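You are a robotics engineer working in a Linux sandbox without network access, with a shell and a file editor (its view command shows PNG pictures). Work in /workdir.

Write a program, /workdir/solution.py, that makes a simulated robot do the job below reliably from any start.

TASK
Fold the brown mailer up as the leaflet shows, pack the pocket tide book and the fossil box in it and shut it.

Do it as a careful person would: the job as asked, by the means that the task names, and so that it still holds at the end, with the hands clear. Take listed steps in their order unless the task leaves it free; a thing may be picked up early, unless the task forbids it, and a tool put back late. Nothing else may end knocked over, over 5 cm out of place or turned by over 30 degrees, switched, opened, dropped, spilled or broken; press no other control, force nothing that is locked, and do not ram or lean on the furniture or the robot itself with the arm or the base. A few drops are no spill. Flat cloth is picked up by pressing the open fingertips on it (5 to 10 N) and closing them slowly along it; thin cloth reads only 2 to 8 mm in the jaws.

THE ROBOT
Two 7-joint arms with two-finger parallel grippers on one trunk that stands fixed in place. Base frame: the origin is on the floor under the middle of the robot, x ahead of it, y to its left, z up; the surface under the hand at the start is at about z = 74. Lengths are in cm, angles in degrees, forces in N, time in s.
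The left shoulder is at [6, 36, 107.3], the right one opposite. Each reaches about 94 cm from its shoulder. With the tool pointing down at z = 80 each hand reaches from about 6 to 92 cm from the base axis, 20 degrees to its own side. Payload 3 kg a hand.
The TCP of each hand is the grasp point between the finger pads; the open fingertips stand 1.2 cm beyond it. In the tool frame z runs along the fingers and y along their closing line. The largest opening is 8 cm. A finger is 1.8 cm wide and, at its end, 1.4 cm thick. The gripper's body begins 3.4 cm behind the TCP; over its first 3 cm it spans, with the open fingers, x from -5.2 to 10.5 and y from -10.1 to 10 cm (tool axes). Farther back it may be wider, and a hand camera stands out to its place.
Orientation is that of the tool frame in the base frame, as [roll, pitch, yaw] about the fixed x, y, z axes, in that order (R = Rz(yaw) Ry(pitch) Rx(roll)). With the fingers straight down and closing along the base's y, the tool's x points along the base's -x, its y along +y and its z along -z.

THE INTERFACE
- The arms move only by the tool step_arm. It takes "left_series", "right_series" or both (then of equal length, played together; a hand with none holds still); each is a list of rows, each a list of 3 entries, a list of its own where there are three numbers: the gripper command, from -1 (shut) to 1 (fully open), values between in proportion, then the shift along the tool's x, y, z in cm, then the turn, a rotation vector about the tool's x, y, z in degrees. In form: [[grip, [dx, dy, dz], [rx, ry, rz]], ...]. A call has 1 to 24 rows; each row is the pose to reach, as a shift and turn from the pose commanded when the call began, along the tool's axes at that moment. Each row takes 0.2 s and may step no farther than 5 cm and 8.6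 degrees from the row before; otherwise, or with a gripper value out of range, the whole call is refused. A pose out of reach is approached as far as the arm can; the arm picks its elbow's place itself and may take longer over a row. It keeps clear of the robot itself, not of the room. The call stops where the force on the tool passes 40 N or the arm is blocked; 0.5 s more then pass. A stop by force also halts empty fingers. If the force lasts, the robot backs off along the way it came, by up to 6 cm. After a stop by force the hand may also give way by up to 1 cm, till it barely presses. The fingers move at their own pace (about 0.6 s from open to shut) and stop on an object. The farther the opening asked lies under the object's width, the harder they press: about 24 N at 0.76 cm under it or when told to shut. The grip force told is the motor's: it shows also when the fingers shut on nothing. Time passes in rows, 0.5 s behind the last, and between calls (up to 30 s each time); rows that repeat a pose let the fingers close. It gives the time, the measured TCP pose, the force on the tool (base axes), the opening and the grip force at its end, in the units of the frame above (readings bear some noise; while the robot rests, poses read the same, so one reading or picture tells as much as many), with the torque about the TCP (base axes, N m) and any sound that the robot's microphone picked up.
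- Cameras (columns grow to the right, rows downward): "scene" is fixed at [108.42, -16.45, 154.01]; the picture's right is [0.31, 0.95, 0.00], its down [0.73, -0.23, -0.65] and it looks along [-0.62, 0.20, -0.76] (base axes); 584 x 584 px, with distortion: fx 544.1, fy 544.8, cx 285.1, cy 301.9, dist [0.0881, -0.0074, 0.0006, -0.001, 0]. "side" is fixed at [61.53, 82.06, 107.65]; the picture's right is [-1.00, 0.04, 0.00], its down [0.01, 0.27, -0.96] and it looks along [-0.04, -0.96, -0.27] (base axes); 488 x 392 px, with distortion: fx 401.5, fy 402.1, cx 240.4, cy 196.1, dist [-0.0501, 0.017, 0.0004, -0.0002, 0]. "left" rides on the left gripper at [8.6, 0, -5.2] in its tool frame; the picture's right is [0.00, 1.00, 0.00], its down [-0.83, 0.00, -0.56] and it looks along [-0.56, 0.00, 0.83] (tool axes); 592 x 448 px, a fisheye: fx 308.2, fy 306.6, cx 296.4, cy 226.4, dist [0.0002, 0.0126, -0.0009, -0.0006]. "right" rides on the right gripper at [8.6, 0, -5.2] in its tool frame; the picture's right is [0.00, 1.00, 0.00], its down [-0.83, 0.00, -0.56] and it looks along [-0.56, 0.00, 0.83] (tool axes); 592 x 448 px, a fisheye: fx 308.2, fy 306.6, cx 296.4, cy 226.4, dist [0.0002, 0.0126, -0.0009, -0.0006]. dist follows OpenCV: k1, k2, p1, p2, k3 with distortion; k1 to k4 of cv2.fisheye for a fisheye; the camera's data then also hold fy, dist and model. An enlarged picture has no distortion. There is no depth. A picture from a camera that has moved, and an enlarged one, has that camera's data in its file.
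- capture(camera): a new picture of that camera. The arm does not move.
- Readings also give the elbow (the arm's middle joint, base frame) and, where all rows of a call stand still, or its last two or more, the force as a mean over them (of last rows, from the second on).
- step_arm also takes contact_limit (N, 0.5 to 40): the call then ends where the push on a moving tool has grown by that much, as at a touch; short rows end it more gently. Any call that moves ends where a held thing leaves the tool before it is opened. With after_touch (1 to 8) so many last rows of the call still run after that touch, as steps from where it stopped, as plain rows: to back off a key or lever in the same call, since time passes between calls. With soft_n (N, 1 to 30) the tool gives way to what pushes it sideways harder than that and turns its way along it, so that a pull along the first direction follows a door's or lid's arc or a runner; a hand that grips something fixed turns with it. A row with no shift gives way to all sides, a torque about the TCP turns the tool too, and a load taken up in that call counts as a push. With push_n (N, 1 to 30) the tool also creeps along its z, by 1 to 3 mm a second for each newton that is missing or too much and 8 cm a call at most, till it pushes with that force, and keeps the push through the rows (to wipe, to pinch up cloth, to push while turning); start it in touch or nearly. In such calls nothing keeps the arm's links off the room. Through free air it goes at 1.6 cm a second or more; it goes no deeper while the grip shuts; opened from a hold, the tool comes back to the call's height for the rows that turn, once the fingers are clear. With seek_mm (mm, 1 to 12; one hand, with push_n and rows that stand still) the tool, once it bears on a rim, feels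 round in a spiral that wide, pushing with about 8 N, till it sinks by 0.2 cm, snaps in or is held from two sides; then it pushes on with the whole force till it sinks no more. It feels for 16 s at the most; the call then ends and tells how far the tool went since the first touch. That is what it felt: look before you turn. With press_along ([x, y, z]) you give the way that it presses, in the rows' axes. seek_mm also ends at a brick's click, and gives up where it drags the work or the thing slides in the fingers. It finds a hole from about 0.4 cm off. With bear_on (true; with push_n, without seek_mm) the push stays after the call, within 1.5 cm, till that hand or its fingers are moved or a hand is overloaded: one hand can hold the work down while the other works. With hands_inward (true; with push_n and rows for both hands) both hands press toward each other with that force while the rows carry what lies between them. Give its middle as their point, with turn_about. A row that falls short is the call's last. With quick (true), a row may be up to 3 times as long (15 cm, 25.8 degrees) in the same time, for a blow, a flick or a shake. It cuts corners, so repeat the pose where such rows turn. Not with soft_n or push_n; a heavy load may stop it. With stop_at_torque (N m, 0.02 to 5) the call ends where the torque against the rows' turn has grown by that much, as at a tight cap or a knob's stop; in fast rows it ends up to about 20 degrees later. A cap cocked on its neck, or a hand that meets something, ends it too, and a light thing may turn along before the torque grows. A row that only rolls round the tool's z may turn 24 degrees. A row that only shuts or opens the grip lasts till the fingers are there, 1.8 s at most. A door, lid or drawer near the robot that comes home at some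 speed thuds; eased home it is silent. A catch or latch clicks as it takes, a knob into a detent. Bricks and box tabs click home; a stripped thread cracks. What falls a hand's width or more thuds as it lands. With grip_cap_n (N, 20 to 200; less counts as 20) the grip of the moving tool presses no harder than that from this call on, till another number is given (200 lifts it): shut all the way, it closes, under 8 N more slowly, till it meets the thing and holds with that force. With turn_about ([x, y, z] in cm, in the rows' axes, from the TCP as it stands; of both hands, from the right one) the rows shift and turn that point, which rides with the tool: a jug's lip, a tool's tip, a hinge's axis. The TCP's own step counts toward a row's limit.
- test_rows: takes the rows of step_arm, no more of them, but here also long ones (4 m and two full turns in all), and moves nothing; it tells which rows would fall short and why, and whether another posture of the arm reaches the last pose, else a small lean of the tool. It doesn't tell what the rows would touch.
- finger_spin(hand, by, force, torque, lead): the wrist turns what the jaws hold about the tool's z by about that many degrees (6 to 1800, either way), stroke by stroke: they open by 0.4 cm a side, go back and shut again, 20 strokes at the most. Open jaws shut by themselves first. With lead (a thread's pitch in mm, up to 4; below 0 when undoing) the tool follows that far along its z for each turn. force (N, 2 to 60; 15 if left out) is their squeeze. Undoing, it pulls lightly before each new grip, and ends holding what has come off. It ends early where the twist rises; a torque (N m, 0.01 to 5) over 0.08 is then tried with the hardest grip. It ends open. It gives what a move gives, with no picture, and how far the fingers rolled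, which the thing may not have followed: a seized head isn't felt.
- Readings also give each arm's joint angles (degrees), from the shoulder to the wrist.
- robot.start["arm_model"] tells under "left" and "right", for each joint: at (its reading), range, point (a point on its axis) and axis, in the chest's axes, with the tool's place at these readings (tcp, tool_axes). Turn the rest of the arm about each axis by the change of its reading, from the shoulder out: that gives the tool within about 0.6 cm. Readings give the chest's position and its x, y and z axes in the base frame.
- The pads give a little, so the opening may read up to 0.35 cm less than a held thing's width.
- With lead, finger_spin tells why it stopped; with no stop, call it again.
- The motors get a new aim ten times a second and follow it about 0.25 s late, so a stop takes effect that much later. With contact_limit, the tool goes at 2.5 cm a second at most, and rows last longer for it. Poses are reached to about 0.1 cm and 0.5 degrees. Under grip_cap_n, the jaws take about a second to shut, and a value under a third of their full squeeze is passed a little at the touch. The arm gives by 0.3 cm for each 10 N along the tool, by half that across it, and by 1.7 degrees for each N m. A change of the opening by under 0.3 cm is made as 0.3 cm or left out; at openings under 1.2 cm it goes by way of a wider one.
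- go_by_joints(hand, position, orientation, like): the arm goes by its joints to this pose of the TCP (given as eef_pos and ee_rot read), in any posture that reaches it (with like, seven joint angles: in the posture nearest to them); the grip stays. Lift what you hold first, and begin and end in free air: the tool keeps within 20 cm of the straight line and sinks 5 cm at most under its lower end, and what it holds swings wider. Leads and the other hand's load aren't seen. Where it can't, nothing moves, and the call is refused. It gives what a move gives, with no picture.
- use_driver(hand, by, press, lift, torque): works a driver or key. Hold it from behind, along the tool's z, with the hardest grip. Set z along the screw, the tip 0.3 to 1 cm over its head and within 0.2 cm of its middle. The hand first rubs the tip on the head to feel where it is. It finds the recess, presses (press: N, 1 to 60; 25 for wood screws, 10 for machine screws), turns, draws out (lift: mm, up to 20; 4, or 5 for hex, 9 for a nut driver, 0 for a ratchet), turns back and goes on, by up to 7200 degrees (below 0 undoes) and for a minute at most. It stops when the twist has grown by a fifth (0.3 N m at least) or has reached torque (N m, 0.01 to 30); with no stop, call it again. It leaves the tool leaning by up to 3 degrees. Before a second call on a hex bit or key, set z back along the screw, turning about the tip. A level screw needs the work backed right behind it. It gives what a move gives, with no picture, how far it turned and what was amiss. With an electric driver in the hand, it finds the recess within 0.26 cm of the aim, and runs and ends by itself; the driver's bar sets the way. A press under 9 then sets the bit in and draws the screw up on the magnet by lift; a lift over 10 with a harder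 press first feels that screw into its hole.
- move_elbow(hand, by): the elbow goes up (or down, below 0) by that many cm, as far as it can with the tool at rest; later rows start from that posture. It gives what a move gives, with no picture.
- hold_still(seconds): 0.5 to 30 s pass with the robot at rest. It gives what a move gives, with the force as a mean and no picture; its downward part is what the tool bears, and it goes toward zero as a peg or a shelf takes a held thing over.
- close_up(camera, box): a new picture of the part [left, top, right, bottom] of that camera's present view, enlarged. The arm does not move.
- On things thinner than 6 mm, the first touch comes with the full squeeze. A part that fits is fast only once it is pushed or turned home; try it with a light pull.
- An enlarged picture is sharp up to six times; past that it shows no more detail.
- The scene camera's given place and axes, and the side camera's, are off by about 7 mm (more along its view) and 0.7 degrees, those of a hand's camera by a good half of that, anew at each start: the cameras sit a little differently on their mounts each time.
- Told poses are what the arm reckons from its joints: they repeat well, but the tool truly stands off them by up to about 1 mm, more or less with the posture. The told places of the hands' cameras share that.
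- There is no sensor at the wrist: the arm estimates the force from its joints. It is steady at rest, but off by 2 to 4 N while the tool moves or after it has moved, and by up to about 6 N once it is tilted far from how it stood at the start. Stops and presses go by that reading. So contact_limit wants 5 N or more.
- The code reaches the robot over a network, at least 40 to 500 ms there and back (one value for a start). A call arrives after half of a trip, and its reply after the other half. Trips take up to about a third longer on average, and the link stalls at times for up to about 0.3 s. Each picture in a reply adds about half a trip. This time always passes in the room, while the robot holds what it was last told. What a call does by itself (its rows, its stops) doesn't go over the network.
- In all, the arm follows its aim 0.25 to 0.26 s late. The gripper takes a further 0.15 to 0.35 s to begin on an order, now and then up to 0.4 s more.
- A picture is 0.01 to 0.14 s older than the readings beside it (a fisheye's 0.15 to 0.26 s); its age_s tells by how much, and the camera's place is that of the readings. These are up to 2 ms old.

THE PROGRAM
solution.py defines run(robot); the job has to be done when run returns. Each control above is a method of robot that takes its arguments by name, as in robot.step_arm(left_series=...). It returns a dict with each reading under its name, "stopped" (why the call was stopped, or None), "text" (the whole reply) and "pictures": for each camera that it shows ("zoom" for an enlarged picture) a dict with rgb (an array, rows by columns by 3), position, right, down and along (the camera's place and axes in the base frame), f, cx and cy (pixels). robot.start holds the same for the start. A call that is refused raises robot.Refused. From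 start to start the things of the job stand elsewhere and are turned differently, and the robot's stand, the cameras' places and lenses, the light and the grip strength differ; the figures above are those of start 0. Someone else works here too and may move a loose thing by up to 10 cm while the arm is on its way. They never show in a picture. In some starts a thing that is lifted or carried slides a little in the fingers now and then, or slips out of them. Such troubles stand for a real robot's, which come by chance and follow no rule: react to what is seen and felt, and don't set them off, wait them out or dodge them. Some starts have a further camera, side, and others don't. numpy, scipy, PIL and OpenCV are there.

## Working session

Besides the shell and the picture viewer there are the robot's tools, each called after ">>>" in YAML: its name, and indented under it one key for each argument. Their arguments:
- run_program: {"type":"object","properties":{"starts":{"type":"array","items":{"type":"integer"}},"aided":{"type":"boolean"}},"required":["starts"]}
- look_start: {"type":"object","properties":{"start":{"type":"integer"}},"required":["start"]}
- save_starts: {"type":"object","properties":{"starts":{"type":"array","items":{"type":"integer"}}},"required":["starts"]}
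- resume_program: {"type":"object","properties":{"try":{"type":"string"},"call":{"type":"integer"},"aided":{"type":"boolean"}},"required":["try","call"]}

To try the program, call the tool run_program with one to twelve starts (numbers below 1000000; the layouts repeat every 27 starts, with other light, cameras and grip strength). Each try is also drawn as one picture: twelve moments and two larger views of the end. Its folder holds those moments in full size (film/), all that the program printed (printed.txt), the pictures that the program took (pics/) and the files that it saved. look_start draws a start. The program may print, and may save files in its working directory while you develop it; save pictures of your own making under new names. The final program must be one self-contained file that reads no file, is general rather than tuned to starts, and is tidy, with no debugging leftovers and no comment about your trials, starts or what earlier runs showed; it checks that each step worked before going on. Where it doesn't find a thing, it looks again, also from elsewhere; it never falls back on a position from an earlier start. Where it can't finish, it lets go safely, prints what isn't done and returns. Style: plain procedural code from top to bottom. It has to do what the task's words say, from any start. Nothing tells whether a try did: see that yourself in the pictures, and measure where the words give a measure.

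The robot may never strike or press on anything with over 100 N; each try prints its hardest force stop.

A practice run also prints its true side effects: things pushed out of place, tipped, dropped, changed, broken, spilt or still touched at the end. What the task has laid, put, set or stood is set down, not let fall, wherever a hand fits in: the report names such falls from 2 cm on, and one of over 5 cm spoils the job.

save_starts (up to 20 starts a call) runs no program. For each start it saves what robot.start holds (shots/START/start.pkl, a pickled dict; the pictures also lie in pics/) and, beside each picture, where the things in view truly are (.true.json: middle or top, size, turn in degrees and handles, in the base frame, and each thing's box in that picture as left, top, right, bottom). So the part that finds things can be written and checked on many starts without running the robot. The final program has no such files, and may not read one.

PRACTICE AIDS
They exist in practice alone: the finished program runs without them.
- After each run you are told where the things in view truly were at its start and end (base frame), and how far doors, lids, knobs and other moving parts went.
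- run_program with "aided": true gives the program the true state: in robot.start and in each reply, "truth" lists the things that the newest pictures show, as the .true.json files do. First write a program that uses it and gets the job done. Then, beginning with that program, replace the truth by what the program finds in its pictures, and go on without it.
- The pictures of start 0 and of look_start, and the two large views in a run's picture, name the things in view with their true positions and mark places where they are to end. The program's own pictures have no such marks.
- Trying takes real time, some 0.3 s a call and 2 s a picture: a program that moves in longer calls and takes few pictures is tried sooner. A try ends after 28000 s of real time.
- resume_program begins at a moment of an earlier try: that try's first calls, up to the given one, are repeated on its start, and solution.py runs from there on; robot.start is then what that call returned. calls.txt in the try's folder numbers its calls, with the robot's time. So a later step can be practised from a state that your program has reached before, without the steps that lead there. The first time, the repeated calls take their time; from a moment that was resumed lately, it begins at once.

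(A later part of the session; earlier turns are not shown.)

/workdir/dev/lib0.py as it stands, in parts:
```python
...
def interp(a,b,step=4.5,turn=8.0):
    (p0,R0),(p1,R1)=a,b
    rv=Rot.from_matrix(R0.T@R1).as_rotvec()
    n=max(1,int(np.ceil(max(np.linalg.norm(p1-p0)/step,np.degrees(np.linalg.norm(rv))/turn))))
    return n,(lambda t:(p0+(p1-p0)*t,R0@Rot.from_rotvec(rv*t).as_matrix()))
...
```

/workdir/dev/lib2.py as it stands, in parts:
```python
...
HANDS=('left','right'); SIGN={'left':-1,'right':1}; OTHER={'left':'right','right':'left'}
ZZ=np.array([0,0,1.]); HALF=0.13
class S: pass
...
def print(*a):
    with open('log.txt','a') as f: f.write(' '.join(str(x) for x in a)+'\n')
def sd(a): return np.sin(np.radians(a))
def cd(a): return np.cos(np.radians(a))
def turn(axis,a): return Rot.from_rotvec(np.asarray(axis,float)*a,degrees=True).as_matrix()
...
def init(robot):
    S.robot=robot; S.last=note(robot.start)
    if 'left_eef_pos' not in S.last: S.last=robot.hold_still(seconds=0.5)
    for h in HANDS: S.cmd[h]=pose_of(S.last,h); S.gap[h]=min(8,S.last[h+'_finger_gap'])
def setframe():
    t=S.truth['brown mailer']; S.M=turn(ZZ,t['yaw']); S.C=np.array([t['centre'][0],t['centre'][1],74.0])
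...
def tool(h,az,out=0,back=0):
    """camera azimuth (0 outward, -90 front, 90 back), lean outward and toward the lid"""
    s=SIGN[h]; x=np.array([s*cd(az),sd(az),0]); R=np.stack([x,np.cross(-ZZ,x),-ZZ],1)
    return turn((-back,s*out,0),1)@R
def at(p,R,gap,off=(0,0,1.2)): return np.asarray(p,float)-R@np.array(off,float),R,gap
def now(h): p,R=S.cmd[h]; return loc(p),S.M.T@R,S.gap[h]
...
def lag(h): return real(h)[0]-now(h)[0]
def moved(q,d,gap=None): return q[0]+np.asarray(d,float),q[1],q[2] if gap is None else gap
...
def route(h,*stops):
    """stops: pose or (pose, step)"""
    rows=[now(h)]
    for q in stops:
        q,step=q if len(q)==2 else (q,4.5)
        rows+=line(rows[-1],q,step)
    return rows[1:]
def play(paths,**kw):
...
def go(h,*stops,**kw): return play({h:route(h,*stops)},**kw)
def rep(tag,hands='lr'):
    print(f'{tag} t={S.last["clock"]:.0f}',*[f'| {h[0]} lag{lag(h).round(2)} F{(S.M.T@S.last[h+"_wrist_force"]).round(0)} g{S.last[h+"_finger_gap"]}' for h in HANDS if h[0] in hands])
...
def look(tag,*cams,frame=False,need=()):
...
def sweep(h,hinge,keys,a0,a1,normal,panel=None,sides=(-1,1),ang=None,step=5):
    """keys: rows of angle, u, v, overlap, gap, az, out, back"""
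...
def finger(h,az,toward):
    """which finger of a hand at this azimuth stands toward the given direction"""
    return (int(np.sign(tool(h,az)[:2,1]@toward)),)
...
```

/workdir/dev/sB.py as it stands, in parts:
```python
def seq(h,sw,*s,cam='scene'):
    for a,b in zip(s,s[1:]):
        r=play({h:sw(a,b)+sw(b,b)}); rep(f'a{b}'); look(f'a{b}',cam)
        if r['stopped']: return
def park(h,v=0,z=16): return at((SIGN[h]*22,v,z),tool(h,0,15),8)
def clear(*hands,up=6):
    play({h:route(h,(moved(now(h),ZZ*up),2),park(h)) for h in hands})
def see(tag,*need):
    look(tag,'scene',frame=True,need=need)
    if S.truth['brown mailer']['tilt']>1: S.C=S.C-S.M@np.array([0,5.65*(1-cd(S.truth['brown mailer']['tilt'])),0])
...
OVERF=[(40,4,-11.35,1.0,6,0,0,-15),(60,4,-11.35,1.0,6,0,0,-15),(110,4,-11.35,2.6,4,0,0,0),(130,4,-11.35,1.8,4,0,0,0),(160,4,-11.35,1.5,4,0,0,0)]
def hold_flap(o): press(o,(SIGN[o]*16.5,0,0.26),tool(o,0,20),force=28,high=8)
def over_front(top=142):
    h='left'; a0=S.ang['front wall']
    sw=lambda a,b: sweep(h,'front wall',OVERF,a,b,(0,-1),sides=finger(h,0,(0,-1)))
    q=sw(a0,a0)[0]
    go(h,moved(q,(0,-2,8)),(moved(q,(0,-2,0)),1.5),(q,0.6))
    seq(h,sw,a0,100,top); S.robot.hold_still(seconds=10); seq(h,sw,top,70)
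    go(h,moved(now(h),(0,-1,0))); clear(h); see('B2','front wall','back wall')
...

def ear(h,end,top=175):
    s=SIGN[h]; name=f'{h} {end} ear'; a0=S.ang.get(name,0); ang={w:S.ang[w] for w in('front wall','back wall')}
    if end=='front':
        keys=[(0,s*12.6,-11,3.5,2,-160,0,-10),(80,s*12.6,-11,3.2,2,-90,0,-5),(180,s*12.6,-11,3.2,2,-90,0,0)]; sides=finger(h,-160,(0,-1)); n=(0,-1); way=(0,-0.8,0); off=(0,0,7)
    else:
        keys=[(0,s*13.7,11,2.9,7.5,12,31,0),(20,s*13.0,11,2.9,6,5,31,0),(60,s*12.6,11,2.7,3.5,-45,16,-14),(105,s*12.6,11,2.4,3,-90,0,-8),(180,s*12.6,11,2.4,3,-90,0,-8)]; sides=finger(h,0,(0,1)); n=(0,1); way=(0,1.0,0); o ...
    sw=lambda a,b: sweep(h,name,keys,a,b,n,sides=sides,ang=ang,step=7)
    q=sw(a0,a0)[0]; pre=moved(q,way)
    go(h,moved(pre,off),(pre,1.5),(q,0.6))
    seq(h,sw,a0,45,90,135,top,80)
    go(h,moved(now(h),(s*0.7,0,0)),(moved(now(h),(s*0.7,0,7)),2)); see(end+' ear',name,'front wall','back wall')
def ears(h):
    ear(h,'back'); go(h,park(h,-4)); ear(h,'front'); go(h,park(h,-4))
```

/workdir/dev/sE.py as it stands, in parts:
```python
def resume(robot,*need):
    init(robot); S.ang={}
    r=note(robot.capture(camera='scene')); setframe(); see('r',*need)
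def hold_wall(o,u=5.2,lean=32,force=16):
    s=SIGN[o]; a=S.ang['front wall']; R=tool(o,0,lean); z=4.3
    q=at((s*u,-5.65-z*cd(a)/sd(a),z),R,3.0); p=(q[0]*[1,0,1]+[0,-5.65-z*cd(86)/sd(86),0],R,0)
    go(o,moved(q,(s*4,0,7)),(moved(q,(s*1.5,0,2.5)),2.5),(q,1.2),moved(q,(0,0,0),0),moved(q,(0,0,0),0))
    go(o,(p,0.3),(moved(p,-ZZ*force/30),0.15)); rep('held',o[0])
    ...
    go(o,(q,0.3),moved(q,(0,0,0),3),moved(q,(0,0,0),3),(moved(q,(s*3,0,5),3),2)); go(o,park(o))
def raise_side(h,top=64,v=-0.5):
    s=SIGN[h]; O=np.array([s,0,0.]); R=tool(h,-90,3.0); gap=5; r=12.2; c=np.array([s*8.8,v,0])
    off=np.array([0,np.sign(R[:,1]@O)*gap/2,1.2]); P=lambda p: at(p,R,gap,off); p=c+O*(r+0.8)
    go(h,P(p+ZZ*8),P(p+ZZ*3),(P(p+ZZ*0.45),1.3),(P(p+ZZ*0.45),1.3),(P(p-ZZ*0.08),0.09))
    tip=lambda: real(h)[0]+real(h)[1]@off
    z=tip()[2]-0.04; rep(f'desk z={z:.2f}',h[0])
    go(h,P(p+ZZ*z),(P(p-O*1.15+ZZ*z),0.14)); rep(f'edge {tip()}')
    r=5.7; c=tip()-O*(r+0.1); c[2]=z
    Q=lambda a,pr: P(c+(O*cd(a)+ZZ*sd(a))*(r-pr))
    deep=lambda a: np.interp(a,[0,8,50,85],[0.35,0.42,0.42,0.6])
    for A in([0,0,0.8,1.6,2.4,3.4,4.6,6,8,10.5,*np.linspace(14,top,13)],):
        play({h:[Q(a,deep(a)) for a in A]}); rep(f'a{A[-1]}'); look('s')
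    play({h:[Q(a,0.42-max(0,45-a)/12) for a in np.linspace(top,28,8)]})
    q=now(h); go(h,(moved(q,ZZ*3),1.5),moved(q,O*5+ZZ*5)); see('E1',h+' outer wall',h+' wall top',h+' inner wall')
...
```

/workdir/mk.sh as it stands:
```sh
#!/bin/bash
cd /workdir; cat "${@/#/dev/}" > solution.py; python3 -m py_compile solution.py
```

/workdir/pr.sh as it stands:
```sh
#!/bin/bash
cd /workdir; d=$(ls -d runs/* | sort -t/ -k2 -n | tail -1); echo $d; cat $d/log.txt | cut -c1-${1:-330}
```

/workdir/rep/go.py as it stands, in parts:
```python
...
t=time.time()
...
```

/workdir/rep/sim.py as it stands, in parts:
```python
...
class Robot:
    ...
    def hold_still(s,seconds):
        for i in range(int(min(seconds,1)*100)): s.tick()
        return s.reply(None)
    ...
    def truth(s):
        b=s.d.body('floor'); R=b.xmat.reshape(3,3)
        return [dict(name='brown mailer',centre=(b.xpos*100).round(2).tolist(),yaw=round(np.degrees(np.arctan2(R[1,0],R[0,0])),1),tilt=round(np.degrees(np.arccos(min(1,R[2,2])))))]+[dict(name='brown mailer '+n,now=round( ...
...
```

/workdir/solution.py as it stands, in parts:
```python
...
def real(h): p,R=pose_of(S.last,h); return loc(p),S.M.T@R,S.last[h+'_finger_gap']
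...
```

View /workdir/tmp/m.png

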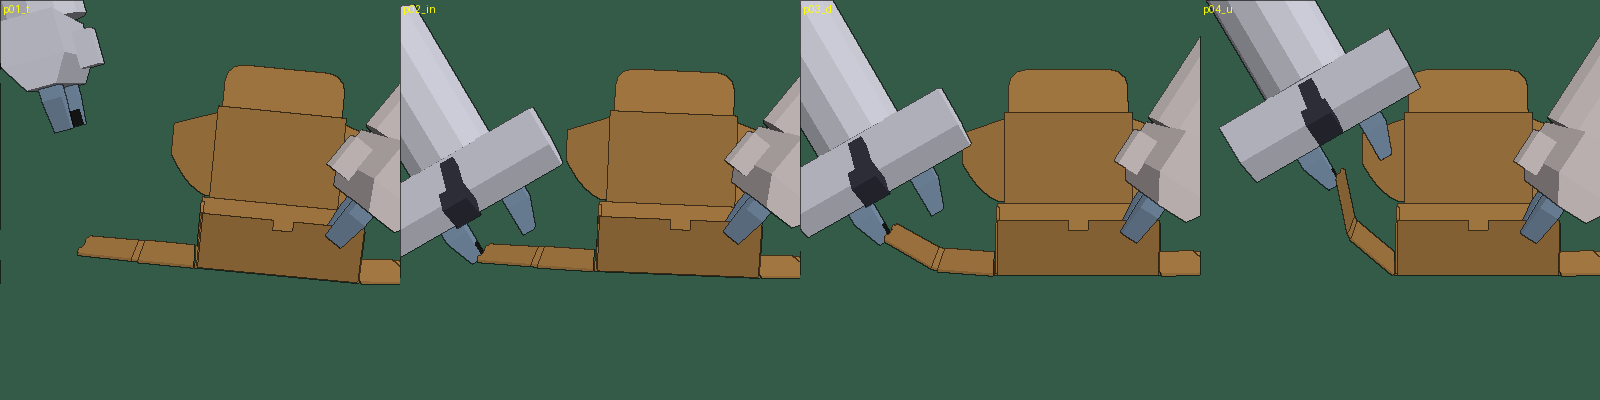

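```bash
cd /workdir && grep -B1 -H -E " (f|b)=1[3-9][0-9]" runs/*/log.txt | cut -c6-190 | tail -40
```

```text
029_start0/log.txt-a130 t=64 | l lag[0. 0. 0.] F[-0. -8.  3.] g3.18
029_start0/log.txt:  [14 w] M[-0.27  0.35  0.5 ] y-102.0 t3 b=3 f=138 LfE=-7

029_start0/log.txt-a110 t=65 | l lag[0. 0. 0.] F[-1. -7.  3.] g3.18
029_start0/log.txt:  [15 w] M[-0.27  0.35  0.5 ] y-102.0 t3 b=3 f=138 LfE=-7

031_start0/log.txt-a138 t=115 | l lag[-0.01  0.05  0.03] F[1. 0. 2.] g2.97 | r lag[0.02 0.04 0.94] F[ 4. -1. 27.] g7.98
031_start0/log.txt:  [25 a138] M[0.  0.  0.2] y-113.0 t0 b=136 f=68 lid=6
031_start0/log.txt-a148 t=118 | l lag[0.08 0.06 0.14] F[ 1. -3.  6.] g2.97 | r lag[0.02 0.04 0.94] F[ 5. -1. 27.] g7.98
031_start0/log.txt:  [26 a148] M[0.  0.  0.1] y-113.0 t0 b=140 f=68 LbE=-7 lid=20 RbE=-7

032_start0/log.txt-a142 t=93 | l lag[ 0.02 -0.16  0.12] F[ 1. -7.  2.] g4.09 | r lag[-0.02  0.13  1.02] F[ 2. -4. 26.] g7.98
032_start0/log.txt:  [14 a142] M[0.05 0.31 0.1 ] y-100.0 t0 b=40 f=138 LfE=-3 RfE=-3

032_start0/log.txt-a142 t=129 | l lag[0.09 0.03 0.15] F[ 1. -1.  4.] g2.97 | r lag[-0.03  0.15  1.02] F[ 0. -4. 26.] g8.01
032_start0/log.txt:  [17 a142] M[0.  0.  0.1] y-100.0 t0 b=137 f=82 LbE=-3 lid=11 RbE=-3
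```

```bash
cd /workdir && awk '$2>85 && $2<96' runs/032_start0/calls.txt | tr '\n' ';'; cat > dev/t.py <<'E'
def run(robot):
    resume(robot,'front wall'); h='left'; S.gap[h]=4; S.gap['right']=8; q=now(h); print(q[0])
    for i in range(1,7):
        r=go(h,(moved(q,np.array([0,0.35,-1])*0.2*i),0.1)); rep(f'{i}'); look('p',need=['front wall'])
        if r['stopped']: break
    robot.hold_still(seconds=10); look('p',need=['front wall'])
    sw=lambda a,b: sweep(h,'front wall',OVERF,a,b,(0,-1),sides=finger(h,0,(0,-1)))
    play({h:sw(138,70)}); go(h,moved(now(h),(0,-1,0))); clear(h); see('B2','front wall')
E
./mk.sh lib2.py sB.py sE.py t.py
```

```text
38 85.7 s step_arm;39 89.1 s step_arm;40 89.3 s capture;41 92.7 s step_arm;42 92.9 s capture;
```

>>> resume_program:
  try: "032_start0"
  call: 42
  aided: true

```text
start 0: the program ran to its end; ended at 127 s after 20 calls; force stops 0; side effects: mailer right inner is still touched; picture: runs/048_start0/film.png
truly, at the start (base frame, cm): brown mailer middle [49.6, 3.9, 74.1], turned -98.0 degrees; pocket tide book middle [64.6, 28.4, 75.6], turned 113.0 degrees; brown mailer inside top [50.0, 3.8, 74.3], turned -98.0 degrees; fossil box middle [55.1, -28.9, 75.6], turned -147.0 degrees; brown mailer left inner wall middle [52.2, 22.0, 74.1], turned to 0.0 degrees (shut 90.0, open 0.0); brown mailer left wall top middle [51.7, 18.8, 74.1], turned to 0.0 degrees (shut 90.0, open 0.0); brown mailer left outer wall middle [51.3, 15.5, 74.1], turned to -0.0 degrees (shut 90.0, open 0.0); brown mailer left back ear middle [59.5, 13.5, 74.1], turned to 0.0 degrees (shut 90.0, open 0.0); loan board middle [64.6, 28.4, 74.4], turned 29.0 degrees; brown mailer left front ear middle [42.8, 15.9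, 74.1], turned to -0.0 degrees (shut 90.0, open 0.0); brown mailer left lid wing middle [67.9, 11.1, 74.1], turned to 0.0 degrees (shut 90.0, open 0.0); brown mailer right back ear middle [56.4, -8.2, 74.1], turned to 0.0 degrees (shut 90.0, open 0.0); brown mailer back wall middle [58.1, 2.6, 74.1], turned to -0.0 degrees (shut 90.0, open 0.0); brown mailer right lid wing middle [65.1, -8.4, 74.1], turned to 0.0 degrees (shut 90.0, open 0.0); brown mailer right inner wall middle [46.9, -14.3, 74.1], turned to 0.0 degrees (shut 90.0, open 0.0); brown mailer right wall top middle [47.4, -11.1, 74.1], turned to 0.0 degrees (shut 90.0, open 0.0)
truly, at the end (base frame, cm): brown mailer middle [50.4, 3.9, 74.2], turned -100.0 degrees; pocket tide book middle [64.6, 28.4, 75.6], turned 113.0 degrees; brown mailer inside top [50.8, 3.9, 74.3], turned -100.0 degrees; fossil box middle [55.1, -28.9, 75.6], turned -147.0 degrees; brown mailer right wall top middle [47.7, -10.9, 74.1], turned to -0.4 degrees (shut 90.0, open 0.0); brown mailer right inner wall middle [47.2, -14.1, 74.1], turned to 0.4 degrees (shut 90.0, open 0.0); brown mailer right outer wall middle [48.3, -7.7, 74.2], turned to 0.0 degrees (shut 90.0, open 0.0); brown mailer right front ear middle [42.3, -5.7, 77.0], turned to -14.9 degrees (shut 90.0, open 0.0); brown mailer right back ear middle [56.2, -8.3, 76.0], turned to 0.2 degrees (shut 90.0, open 0.0); brown mailer right lid wing middle [62.9, -8.3, 81.5], turned to 0.1 degrees (shut 90.0, open 0.0); brown mailer front wall middle [44.8, 5.0, 77.1], turned to 89.1 degrees (shut 90.0, open 0.0); brown mailer left inner wall middle [53.7, 22.0, 74.2], turned to -0.0 degrees (shut 90.0, open 0.0); brown mailer back wall middle [58.2, 2.5, 76.0],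 turned to 39.7 degrees (shut 90.0, open 0.0); brown mailer left wall top middle [53.1, 18.8, 74.2], turned to 0.0 degrees (shut 90.0, open 0.0); loan board middle [55.1, -28.9, 74.4], turned 116.0 degrees; brown mailer left front ear middle [46.1, 15.8, 77.0], turned to -14.9 degrees (shut 90.0, open 0.0)
truly, parts that move: brown mailer left inner wall turns from 90 (shut) to 0 (open) degrees: 0 at the start, 0 to 0 on the way, -0 at the end; brown mailer left wall top turns from 90 (shut) to 0 (open) degrees: 0 at the start, 0 to 0 on the way, 0 at the end; brown mailer left outer wall turns from 90 (shut) to 0 (open) degrees: -0 at the start, -0 to 1.6 on the way, 0 at the end; brown mailer left back ear turns from 90 (shut) to 0 (open) degrees: 0 at the start, 0 to 0 on the way, 0 at the end; brown mailer left front ear turns from 90 (shut) to 0 (open) degrees: -0 at the start, -31 to -0 on the way, -14.9 at the end; brown mailer left lid wing turns from 90 (shut) to 0 (open) degrees: 0 at the start, 0 to 0 on the way, 0 at the end; brown mailer right back ear turns from 90 (shut) to 0 (open) degrees: 0 at the start, 0 to 0.2 on the way, 0.2 at the end; brown mailer back wall turns from 90 (shut) to 0 (open) degrees: -0 at the start, -0 to 88.8 on the way, 39.7 at the end
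```

```bash
cd /workdir && ./pr.sh 400 | sed 's/| r lag.*//' | cut -c1-200
```

```text
runs/048_start0
  [0 r] M[0.  0.  0.1] y-100.0 t0 b=40 f=138 LfE=-4 RfE=-4 ?
[ 3.97 -0.15  4.68]
1 t=96 | l lag[0.01 0.02 0.12] F[-1. -5.  3.] g4.03 
  [1 p] M[0.  0.  0.1] y-100.0 t0 b=40 f=139 LfE=-6 RfE=-6
2 t=98 | l lag[0.02 0.05 0.2 ] F[-1. -5.  5.] g4.03 
  [2 p] M[0.  0.  0.1] y-100.0 t0 b=40 f=141 LfE=-9 RfE=-9
3 t=100 | l lag[0.03 0.04 0.27] F[-1. -5.  7.] g4.03 
  [3 p] M[0.  0.  0.1] y-100.0 t0 b=40 f=143 LfE=-13 RfE=-13
4 t=102 | l lag[0.02 0.1  0.36] F[-2. -5.  9.] g4.03 
  [4 p] M[0.  0.  0.1] y-100.0 t0 b=40 f=145 LfE=-17 RfE=-17
5 t=104 | l lag[0.03 0.11 0.44] F[-1. -5.  9.] g4.03 
  [5 p] M[0.  0.  0.1] y-100.0 t0 b=40 f=146 LfE=-21 RfE=-21
6 t=106 | l lag[0.02 0.14 0.52] F[-2. -5. 10.] g4.03 
  [6 p] M[0.  0.  0.1] y-100.0 t0 b=40 f=148 LfE=-26 RfE=-26
  [7 p] M[0.  0.  0.1] y-100.0 t0 b=40 f=149 LfE=-31 RfE=-31
  [8 B2] M[0.  0.  0.2] y-100.0 t0 b=40 f=89 LfE=-15 RfE=-15 ?
```

```bash
cd /workdir && tail -2 runs/048_start0/calls.txt; python3 - <<'E'
s=open('dev/sB.py').read()
a=s.index("def over_front"); b=s.index("def ear(h")
s=s[:a]+'''def settle(h,q,n=3):
    """bring the real tool, not just its aim, to q"""
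    for i in range(n):
        d=q[0]-real(h)[0]; go(h,(moved(now(h),d*min(1.2,0.5/max(np.linalg.norm(d),1e-6))),0.15))
    rep(f'settled {(q[0]-real(h)[0]).round(2)}')
def over_front(top=149):
    h='left'; a0=S.ang['front wall']
    sw=lambda a,b: sweep(h,'front wall',OVERF,a,b,(0,-1),sides=finger(h,0,(0,-1)))
    q=sw(a0,a0)[0]
    go(h,moved(q,(0,-2,8)),(moved(q,(0,-2,0)),1.5),(q,0.6))
    seq(h,sw,a0,top); settle(h,now(h)); S.robot.hold_still(seconds=10); look('p',need=['front wall']); seq(h,sw,top,75)
    go(h,moved(now(h),(0,-1,0))); clear(h); see('B2','front wall','back wall')
OVERB=[(40,-2,27.45,2,3,90,10,0),(100,-2,27.45,2,3,90,10,10),(106,0,27.45,2,3,90,5,25),(114,2,27.45,12,3,90,0,20),(135,2,27.45,17.5,3,90,0,15),(160,2,27.45,18,3,90,0,0)]
def over_back(top=149):
    h='left'; a0=S.ang['back wall']
    sw=lambda a,b: sweep(h,'back wall',OVERB,a,b,(0,1),panel='tuck flap',step=4)
    q=sw(a0,a0)[0]
    go(h,moved(now(h),(0,0,14)),moved(q,(-14,2,6)),moved(q,(0,2,6)),(moved(q,(0,2,0)),1.5),(q,0.6))
    seq(h,sw,a0,top); settle(h,now(h)); S.robot.hold_still(seconds=10); look('p',need=['back wall','lid']); play({h:sw(top,114)})
    q=now(h); go(h,moved(q,(0,4,0)),moved(q,(0,12,4)),moved(q,(-22,12,4))); clear(h,up=0); see('C2','front wall','back wall','lid')
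NUDGE=[(40,3,-11.35,1.5,0.5,0,0,-15),(100,3,-11.35,1.5,0.5,0,0,-5)]
def nudge_front(h):
    a0=S.ang['front wall']; sw=lambda a,b: sweep(h,'front wall',NUDGE,a,b,(0,-1),sides=finger(h,0,(0,-1)))
    q=sw(a0,a0)[0]; go(h,moved(q,(0,-2,8)),(moved(q,(0,-2,0)),1.5),(q,0.6))
    seq(h,sw,a0,93,78); go(h,moved(now(h),(0,-1,0))); clear(h)
def nudge_back():
    h='left'; a0=S.ang['back wall']; sw=lambda a,b: sweep(h,'back wall',OVERB,a,b,(0,1),panel='tuck flap',step=4)
    q=sw(a0,a0)[0]; go(h,moved(now(h),(0,0,14)),moved(q,(-14,2,6)),moved(q,(0,2,6)),(moved(q,(0,2,0)),1.5),(q,0.6))
    seq(h,sw,a0,96,82); q=now(h); go(h,(moved(q,(0,1,6)),2),moved(q,(-22,1,6))); clear(h,up=0)
'''+s[b:]
open('dev/sB.py','w').write(s)
E
grep -n "def run" -A14 runs/032_start0/solution.py | tail -16
```

```text
61 126.3 s step_arm
62 126.6 s capture
225:def run(robot):
226-    init(robot); setframe(); raise_front(); raise_back(); hold_flap('right'); over_front(); over_back(); go('left',park('left',-4)); ears('left')
227-    clear('right'); see('x','front wall','back wall'); hold_flap('left'); ears('right'); clear('left'); see('D','front wall','back wall')
```

```bash
cd /workdir && python3 - <<'E'
s=open('dev/sE.py').read()
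s=s[:s.index('def raise_side')]
s+='''def raise_side(h,pivot,v=-0.4):
    o=OTHER[h]; s=SIGN[h]; q0=now(o); dz=lag(o)[2]; top=np.degrees(4.3/(21+pivot)); c=np.array([-s*pivot,0,0])
    def tipped(t): Q=turn((0,-s,0),top*t); return c+Q@(q0[0]-c)+ZZ*dz*min(1,t*4),Q@q0[1],0
    def P(u,z,lean,g): return at((s*u,v,z),tool(h,-90,lean),g,(0,finger(h,-90,(s,0))[0]*g/2,1.2))
    def E(a,over): return P(8.8+12.2*cd(a)-over*sd(30),0.13+12.2*sd(a)-over*cd(30),30,5)
    A=np.linspace(0,1,8); q=P(20.1,1.5,30,5); go(h,moved(q,(s*3.5,0,6)),(moved(q,(s*3.5,0,0)),1.5))
    play({o:[tipped(t) for t in A]}); rep('tilt'); look('t','scene',need=[h+' inner wall']); print(S.truth[f'brown mailer {h} inner wall'].get('handles'))
    go(h,(q,0.6))
    play({o:[tipped(1-t) for t in A],h:[E(19+8*t,2.5-0.4*t) for t in A]}); rep('down'); look('d')
    play({h:[E(a,np.interp(a,[27,60],[2.1,1.6])) for a in np.linspace(27,60,8)]+[P(8.93+10.4*cd(a),10.4*sd(a)+0.13,min(30,92-a),5) for a in np.linspace(62,94,7)]}); rep('90'); look('u')
    go(h,(moved(now(h),(s*2,0,3.5)),1),(moved(now(h),(s*8,0,3.5)),2)); see('free',h+' outer wall',h+' wall top',h+' inner wall')
def roll_side(h,v=-0.4,G=4):
    s=SIGN[h]; inner=finger(h,-90,(-s,0))[0]; R=tool(h,-90); a0=S.ang[h+' outer wall']
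    T=lambda u,z,g: at((s*(u+g/2),v,z),R,g)
    B=lambda a: at((s*(8.8+9.9*cd(a)),v,9.9*sd(a)),tool(h,-90,np.interp(a,[60,100],[25,0])),G,(0,inner*(G/2+1.4),1.2))
    q=B(a0-3); go(h,moved(q,(s*2.5,0,5)),(moved(q,(s*2.5,0,0)),1.5),(q,0.8))
    play({h:[B(a) for a in np.linspace(a0,104,12)]}); rep('up'); look('u')
    for k in ([(7.0,9.2,G),(6.3,8.3,G),(5.9,7.3,G)],[(5.7,6.4,G),(5.7,5.6,G)],[(5.7,5.1,G),(5.7,4.5,G)],[(5.7,4.0,G),(5.7,3.4,G)],[(5.7,2.8,3.5),(5.7,2.2,3.5),(5.7,1.8,3.5)],[(6.2,1.8,3.0)]*2,[(6.7,1.9,2.4)]*2,[(7.2,2.0,1.8)]*2,[(7.7,2.1,1.2)]*2,[(8.4,2.1,0)]*6):
        r=play({h:[T(*x) for x in k]}); rep(f'{k[-1]}'); look('over')
        if r['stopped']: return
    go(h,moved(now(h),(0,0,0),3),moved(now(h),(0,0,0),3),(moved(now(h),(0,0,7),3),2)); look('rolled',h)
'''
open('dev/sE.py','w').write(s)
open('dev/t.py','w').write('''def local(robot):
    init(robot); setframe(); play({h:route(h,park(h)) for h in HANDS}); hold_wall('right'); see('a'); raise_side('left',21); roll_side('left')
def run(robot):
    resume(robot,'front wall','back wall'); S.gap['right']=8
    over_back(); go('left',park('left',-4)); ears('left')
    clear('right'); see('x','front wall','back wall'); hold_flap('left'); ears('right'); clear('left'); see('D','front wall','back wall')
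    hold_flap('right'); nudge_front('left'); nudge_back(); clear('right'); see('N','front wall','back wall')
    hold_wall('right'); see('a'); raise_side('left',21); roll_side('left')
''')
E
./mk.sh lib2.py sB.py sE.py t.py && python3 rep/go.py draw=0 "pre=dict(front_wall=88,back_wall=93,left_front_ear=91,left_back_ear=91,right_front_ear=91,right_back_ear=91)" "fn='local'" | sed 's/LbE.*LfE=[0-9]*//; s/RbE.*//; s/| r lag.*//' | grep -v "HIT near\|lag"| cut -c1-170
```

```text
held t=8 
  [0 a] M[-0.01 -0.31  0.13] y-97.9 t0 b=87 f=90  
  [1 t] M[ 0.07 -0.01  1.76] y-98.0 t8 b=87 f=85  
None
  [2 d] M[-0.01  0.01  0.2 ] y-98.1 t0 b=86 f=90  Li=8 Lo=18 Ltop=9 
  [3 u] M[-0.02 -0.01  0.13] y-97.9 t0 b=86 f=90  Li=6 Lo=88 Ltop=7 
  [4 free] M[-0.01 -0.01  0.13] y-97.9 t0 b=86 f=90  Lo=36 
  [5 u] M[0.09 0.03 0.13] y-98.2 t0 b=86 f=90  Li=12 Lo=92 Ltop=19 
  [6 over] M[0.1  0.03 0.13] y-98.1 t0 b=85 f=90  Li=12 Lo=92 Ltop=61 
  [7 over] M[0.1  0.03 0.13] y-98.1 t0 b=85 f=90  Li=12 Lo=92 Ltop=86 
  [8 over] M[0.09 0.03 0.13] y-98.1 t0 b=85 f=90  Li=10 Lo=92 Ltop=107 
  [9 over] M[0.09 0.03 0.13] y-98.1 t0 b=86 f=90  Li=16 Lo=91 Ltop=116 
  [10 over] M[0.08 0.02 0.13] y-98.0 t0 b=87 f=90  Li=30 Lo=91 Ltop=118 
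  [11 over] M[-0.03  0.02  0.13] y-97.8 t0 b=87 f=90  Li=35 Lo=91 Ltop=118 
  [12 over] M[-0.11  0.01  0.15] y-97.7 t0 b=87 f=90  Li=41 Lo=90 Ltop=116 
  [13 over] M[-0.15  0.02  0.21] y-97.7 t1 b=87 f=90  Li=51 Lo=89 Ltop=109 
  [14 over] M[-0.19  0.02  0.27] y-97.8 t1 b=87 f=90  Li=76 Lo=88 Ltop=91 
  [15 over] M[-0.    0.02  0.23] y-98.1 t1 b=87 f=90  Li=90 Lo=90 Ltop=90 
  [16 rolled] M[0.01 0.01 0.13] y-98.1 t0 b=86 f=90  Li=90 Lo=90 Ltop=90 

sim 40s real 9s peak 20N
```

>>> resume_program:
  try: "048_start0"
  call: 62
  aided: true

```text
start 0: the program ran to its end; ended at 375 s after 132 calls; force stops 4, the hardest at 61 N; side effects: mailer front is still touched; picture: runs/049_start0/film.png
truly, at the start (base frame, cm): brown mailer middle [49.6, 3.9, 74.1], turned -98.0 degrees; pocket tide book middle [64.6, 28.4, 75.6], turned 113.0 degrees; brown mailer inside top [50.0, 3.8, 74.3], turned -98.0 degrees; fossil box middle [55.1, -28.9, 75.6], turned -147.0 degrees; brown mailer left inner wall middle [52.2, 22.0, 74.1], turned to 0.0 degrees (shut 90.0, open 0.0); brown mailer left wall top middle [51.7, 18.8, 74.1], turned to 0.0 degrees (shut 90.0, open 0.0); brown mailer left outer wall middle [51.3, 15.5, 74.1], turned to -0.0 degrees (shut 90.0, open 0.0); brown mailer left back ear middle [59.5, 13.5, 74.1], turned to 0.0 degrees (shut 90.0, open 0.0); loan board middle [64.6, 28.4, 74.4], turned 29.0 degrees; brown mailer left front ear middle [42.8, 15.9, 74.1], turned to -0.0 degrees (shut 90.0, open 0.0); brown mailer left lid wing middle [67.9, 11.1, 74.1], turned to 0.0 degrees (shut 90.0, open 0.0); brown mailer right back ear middle [56.4, -8.2, 74.1], turned to 0.0 degrees (shut 90.0, open 0.0); brown mailer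 back wall middle [58.1, 2.6, 74.1], turned to -0.0 degrees (shut 90.0, open 0.0); brown mailer right lid wing middle [65.1, -8.4, 74.1], turned to 0.0 degrees (shut 90.0, open 0.0); brown mailer right inner wall middle [46.9, -14.3, 74.1], turned to 0.0 degrees (shut 90.0, open 0.0); brown mailer right wall top middle [47.4, -11.1, 74.1], turned to 0.0 degrees (shut 90.0, open 0.0)
truly, at the end (base frame, cm): brown mailer middle [50.4, 3.8, 74.1], turned -100.0 degrees; pocket tide book middle [64.6, 28.4, 75.6], turned 113.0 degrees; brown mailer inside top [50.8, 3.7, 74.3], turned -100.0 degrees; fossil box middle [55.1, -28.9, 75.6], turned -147.0 degrees; brown mailer left wall top middle [51.9, 12.2, 80.2], turned to 69.6 degrees (shut 90.0, open 0.0); brown mailer right front ear middle [42.4, -5.9, 77.0], turned to -13.3 degrees (shut 90.0, open 0.0); brown mailer front wall middle [44.9, 4.8, 77.1], turned to 89.9 degrees (shut 90.0, open 0.0); brown mailer left lid wing middle [57.6, 12.6, 85.6], turned to 0.6 degrees (shut 90.0, open 0.0); brown mailer left inner wall middle [51.8, 11.8, 77.4], turned to 109.0 degrees (shut 90.0, open 0.0); brown mailer left outer wall middle [52.0, 12.5, 77.1], turned to 89.8 degrees (shut 90.0, open 0.0); brown mailer left back ear middle [55.0, 11.6, 77.0], turned to 89.5 degrees (shut 90.0, open 0.0); brown mailer right back ear middle [52.1, -5.0, 77.0], turned to 92.3 degrees (shut 90.0, open 0.0); brown mailer right outer wall middle [48.4, -7.8, 74.2], turned to 0.8 degrees (shut 90.0, open 0.0); brown mailer lid middle [55.9, 2.8, 85.5], turned to 1.2 degrees (shut 90.0, open 0.0); brown mailer left front ear middle [44.2, 14.4, 77.0], turned to -69.2 degrees (shut 90.0, open 0.0); brown mailer right wall top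 middle [47.8, -11.1, 74.2], turned to 1.1 degrees (shut 90.0, open 0.0)
truly, parts that move: brown mailer left inner wall turns from 90 (shut) to 0 (open) degrees: 0 at the start, 0 to 109.9 on the way, 109 at the end; brown mailer left wall top turns from 90 (shut) to 0 (open) degrees: 0 at the start, -0.4 to 98.7 on the way, 69.6 at the end; brown mailer left outer wall turns from 90 (shut) to 0 (open) degrees: -0 at the start, -1 to 90 on the way, 89.8 at the end; brown mailer left back ear turns from 90 (shut) to 0 (open) degrees: 0 at the start, -44.9 to 162.2 on the way, 89.5 at the end; brown mailer left front ear turns from 90 (shut) to 0 (open) degrees: -0 at the start, -72.8 to -0 on the way, -69.2 at the end; brown mailer left lid wing turns from 90 (shut) to 0 (open) degrees: 0 at the start, 0 to 0.6 on the way, 0.6 at the end; brown mailer right back ear turns from 90 (shut) to 0 (open) degrees: 0 at the start, -44.9 to 170.7 on the way, 92.3 at the end; brown mailer back wall turns from 90 (shut) to 0 (open) degrees: -0 at the start, -0 to 152.2 on the way, 89.7 at the end
```

```bash
cd /workdir && ./pr.sh 400 | sed 's/| r lag.*//; s/y-100.0 t0//' | grep -v "^a[0-9]\|^press" | cut -c1-150
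```

```text
runs/049_start0
  [0 r] M[0.  0.  0.2]  b=40 f=89 LfE=-15 RfE=-15 ?
  [1 a149] M[0.  0.  0.1]  b=142 f=89 LbE=-10 lid=2 RbE=-10 RfE=-15
settled [-0.06 -0.23  0.17] t=150 | l lag[0.04 0.42 0.52] F[ 4.  7. 11.] g2.97 
  [2 p] M[-0.1  -0.02  0.1 ]  b=152 f=89 LbE=-45 RbE=-45 RfE=-15
  [3 C2] M[-0.08 -0.12  0.2 ]  b=91 f=89 RbE=-23 RfE=-15 ?lid
  [4 a45] M[0.18 0.13 0.2 ]  LbE=42 LfE=-15 RbE=-23 RfE=-15
  [5 a90] M[0.18 0.13 0.2 ]  b=91 f=88 LbE=88 LfE=-15 RbE=-23 RfE=-15
  [6 a135] M[0.18 0.13 0.2 ]  b=86 f=88 LbE=130 LfE=-15 RbE=-23 RfE=-15
  [7 a175] M[0.18 0.13 0.2 ]  b=73 f=88 LbE=162 LfE=-15 RbE=-23 RfE=-15
  [8 a80] M[0.18 0.13 0.2 ]  b=73 f=88 LbE=88 LfE=-15 RbE=-23 RfE=-15
  [9 back ear] M[0.18 0.13 0.2 ]  f=88 LbE=88 LfE=-15 RbE=-23 RfE=-15 ?b
  !! stopped in row 12 (left hand): the force on the tool passed its limit at 48 N (the readings are from after the stop); the commanded pose is now t
  !! stopped in row 2 (left hand): the force on the tool passed its limit at 56 N (the readings are from after the stop); the commanded pose is now th
  [10 a45] M[0.08 0.12 0.2 ]  f=92 LbE=88 LfE=-10 RbE=-23 RfE=-15
  [11 front ear] M[-0.02  0.1   0.2 ]  LbE=88 LfE=-11 RbE=-23 RfE=-15 ?f,b
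  [12 x] M[0.  0.  0.2]  LbE=88 LfE=-11 RbE=-23 RfE=-15 ?f,b
  [13 a45] M[0.  0.  0.3] y-100.0 t1 b=92 LbE=88 LfE=-11 RbE=27 RfE=-15
  [14 a90] M[0.  0.  0.3] y-100.0 t1 b=86 LbE=88 LfE=-11 RbE=92 RfE=-15
  [15 a135] M[0.  0.  0.2]  b=80 f=89 LbE=88 LfE=-11 RbE=140 RfE=-15
  [16 a175] M[0.  0.  0.2]  b=68 f=89 LbE=88 LfE=-11 RbE=171
  [17 a80] M[0.  0.  0.2]  b=68 f=89 LbE=88 LfE=-11 RbE=92 RfE=-15
  [18 back ear] M[0.  0.  0.2]  b=68 LbE=88 LfE=-11 RbE=92 RfE=-15 ?f
  !! stopped in row 11 (right hand): the force on the tool passed its limit at 47 N (the readings are from after the stop); the commanded pose is now 
  !! stopped in row 2 (right hand): the force on the tool passed its limit at 61 N (the readings are from after the stop); the commanded pose is now t
  [19 a45] M[-0.02  0.1   0.2 ]  f=89 LbE=88 LfE=-11 RbE=92 RfE=-13
  [20 front ear] M[-0.02  0.1   0.2 ]  f=89 LbE=88 LfE=-11 RbE=92 RfE=-13 ?b
  [21 D] M[0.  0.  0.2]  LbE=88 LfE=-11 RfE=-13 ?f,b
  [22 a93] M[-0.02  0.1   0.2 ]  b=69 f=115 LbE=88 LfE=-11 RbE=92 RfE=-13
  [23 a78] M[-0.02  0.1   0.2 ]  b=69 f=103 LbE=88 LfE=-11 RbE=92 RfE=-13
  [24 a96] M[-0.02  0.1   0.2 ]  b=92 f=89 lid=5 RbE=92 RfE=-13
  [25 a82] M[-0.02  0.1   0.2 ]  b=92 f=89 RbE=92 RfE=-13
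  [26 N] M[0.  0.  0.2]  LbE=88 LfE=-11 RfE=-13 ?f,b
held t=322 
  [27 a] M[ 0.03 -0.2   0.2 ]  b=91 f=90 LbE=88 LfE=-11 RbE=92 RfE=-13 ?
tilt t=330 | l lag[0.01 0.02 0.  ] F[ 2. -0. -1.] g4.93 
  [28 t] M[0.  0.  1.8] y-100.0 t8 b=90 f=84 LfE=-11 RbE=92 RfE=-13 Ro=3
[[54.0, 23.9, 77.8]]
down t=334 | l lag[-0.06 -0.02 -0.02] F[-0. -0. -2.] g4.97 
  [29 d] M[-0.1  -0.02  0.2 ]  b=90 f=90 LbE=88 LfE=-17 Li=9 Lo=18 Ltop=10 RbE=92 RfE=-13
90 t=341 | l lag[-0.07  0.01  0.05] F[-2. -0. -0.] g5.0 
  [30 u] M[0.  0.  0.2]  f=90 LbE=89 Li=12 Lo=83 Ltop=15 RbE=92 RfE=-13
  [31 free] M[0.  0.  0.2]  b=90 f=90 LbE=88 Lo=40 Ltop=2 RbE=92 RfE=-13 ?
up t=351 | l lag[-0.08 -0.02  0.08] F[-3. -1. -0.] g3.88 
  [32 u] M[-0.02  0.1   0.2 ]  f=90 LbE=90 LfE=-68 Li=12 Lo=90 Ltop=25 RbE=92 RfE=-13
(5.9, 7.3, 4) t=353 | l lag[-0.01 -0.05  0.04] F[-2. -2.  1.] g3.92 
  [33 over] M[0.  0.  0.1]  b=90 f=90 LbE=90 LfE=-68 Li=12 Lo=90 Ltop=65 RbE=92 RfE=-13
(5.7, 5.6, 4) t=355 | l lag[-0.05 -0.03  0.14] F[-1.  0.  1.] g3.95 
  [34 over] M[0.  0.  0.1]  b=90 f=90 LbE=89 LfE=-64 Li=10 Lo=88 Ltop=92 RbE=92 RfE=-13
(5.7, 4.5, 4) t=357 | l lag[ 0.07 -0.06  0.17] F[0. 0. 2.] g3.95 
  [35 over] M[0.  0.  0.1]  b=90 f=90 LbE=89 LfE=-64 Li=21 Lo=88 Ltop=99 RbE=92 RfE=-13
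(5.7, 3.4, 4) t=358 | l lag[ 0.07 -0.1   0.11] F[ 1. -1.  2.] g3.95 
  [36 over] M[0.  0.  0.1]  b=90 f=90 LbE=89 LfE=-65 Li=37 Lo=88 Ltop=99 RbE=92 RfE=-13
(5.7, 1.8, 3.5) t=360 | l lag[0.01 0.   0.07] F[ 1. -0.  1.] g3.5 
  [37 over] M[0.  0.  0.1]  b=90 f=90 LbE=89 LfE=-66 Li=52 Lo=89 Ltop=98 RbE=92 RfE=-13
(6.2, 1.8, 3.0) t=362 | l lag[ 0.01 -0.03  0.07] F[ 2. -0. -1.] g3.04 
  [38 over] M[0.  0.  0.1]  b=90 f=90 LbE=89 LfE=-67 Li=57 Lo=89 Ltop=98 RbE=92 RfE=-13
(6.7, 1.9, 2.4) t=364 | l lag[ 0.06 -0.04  0.  ] F[ 3. -0. -1.] g2.45 
  [39 over] M[0.  0.  0.2]  b=90 f=90 LbE=89 LfE=-70 Li=62 Lo=89 Ltop=98 RbE=92 RfE=-13
(7.2, 2.0, 1.8) t=366 | l lag[ 0.02 -0.08  0.03] F[ 3. -1. -1.] g2.17 
  [40 over] M[-0.1  -0.02  0.2 ]  b=90 f=90 LbE=89 LfE=-70 Li=71 Lo=89 Ltop=92 RbE=92 RfE=-13
(7.7, 2.1, 1.2) t=369 | l lag[-0.02 -0.08  0.08] F[ 0. -1. -1.] g1.61 
  [41 over] M[-0.1  -0.02  0.2 ]  b=90 f=90 LbE=90 LfE=-71 Li=96 Lo=89 Ltop=75 RbE=92 RfE=-13
(8.4, 2.1, 0) t=371 | l lag[-0.13 -0.05  0.11] F[-3.  1. -1.] g0.91 
  [42 over] M[0.  0.  0.2]  b=90 f=90 LbE=90 LfE=-73 Li=110 Lo=90 Ltop=70 RbE=92 RfE=-13
  [43 rolled] M[0.  0.  0.1]  f=90 LbE=90 LfE=-69 Li=109 Lo=90 Ltop=70 RbE=92 RfE=-13
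```

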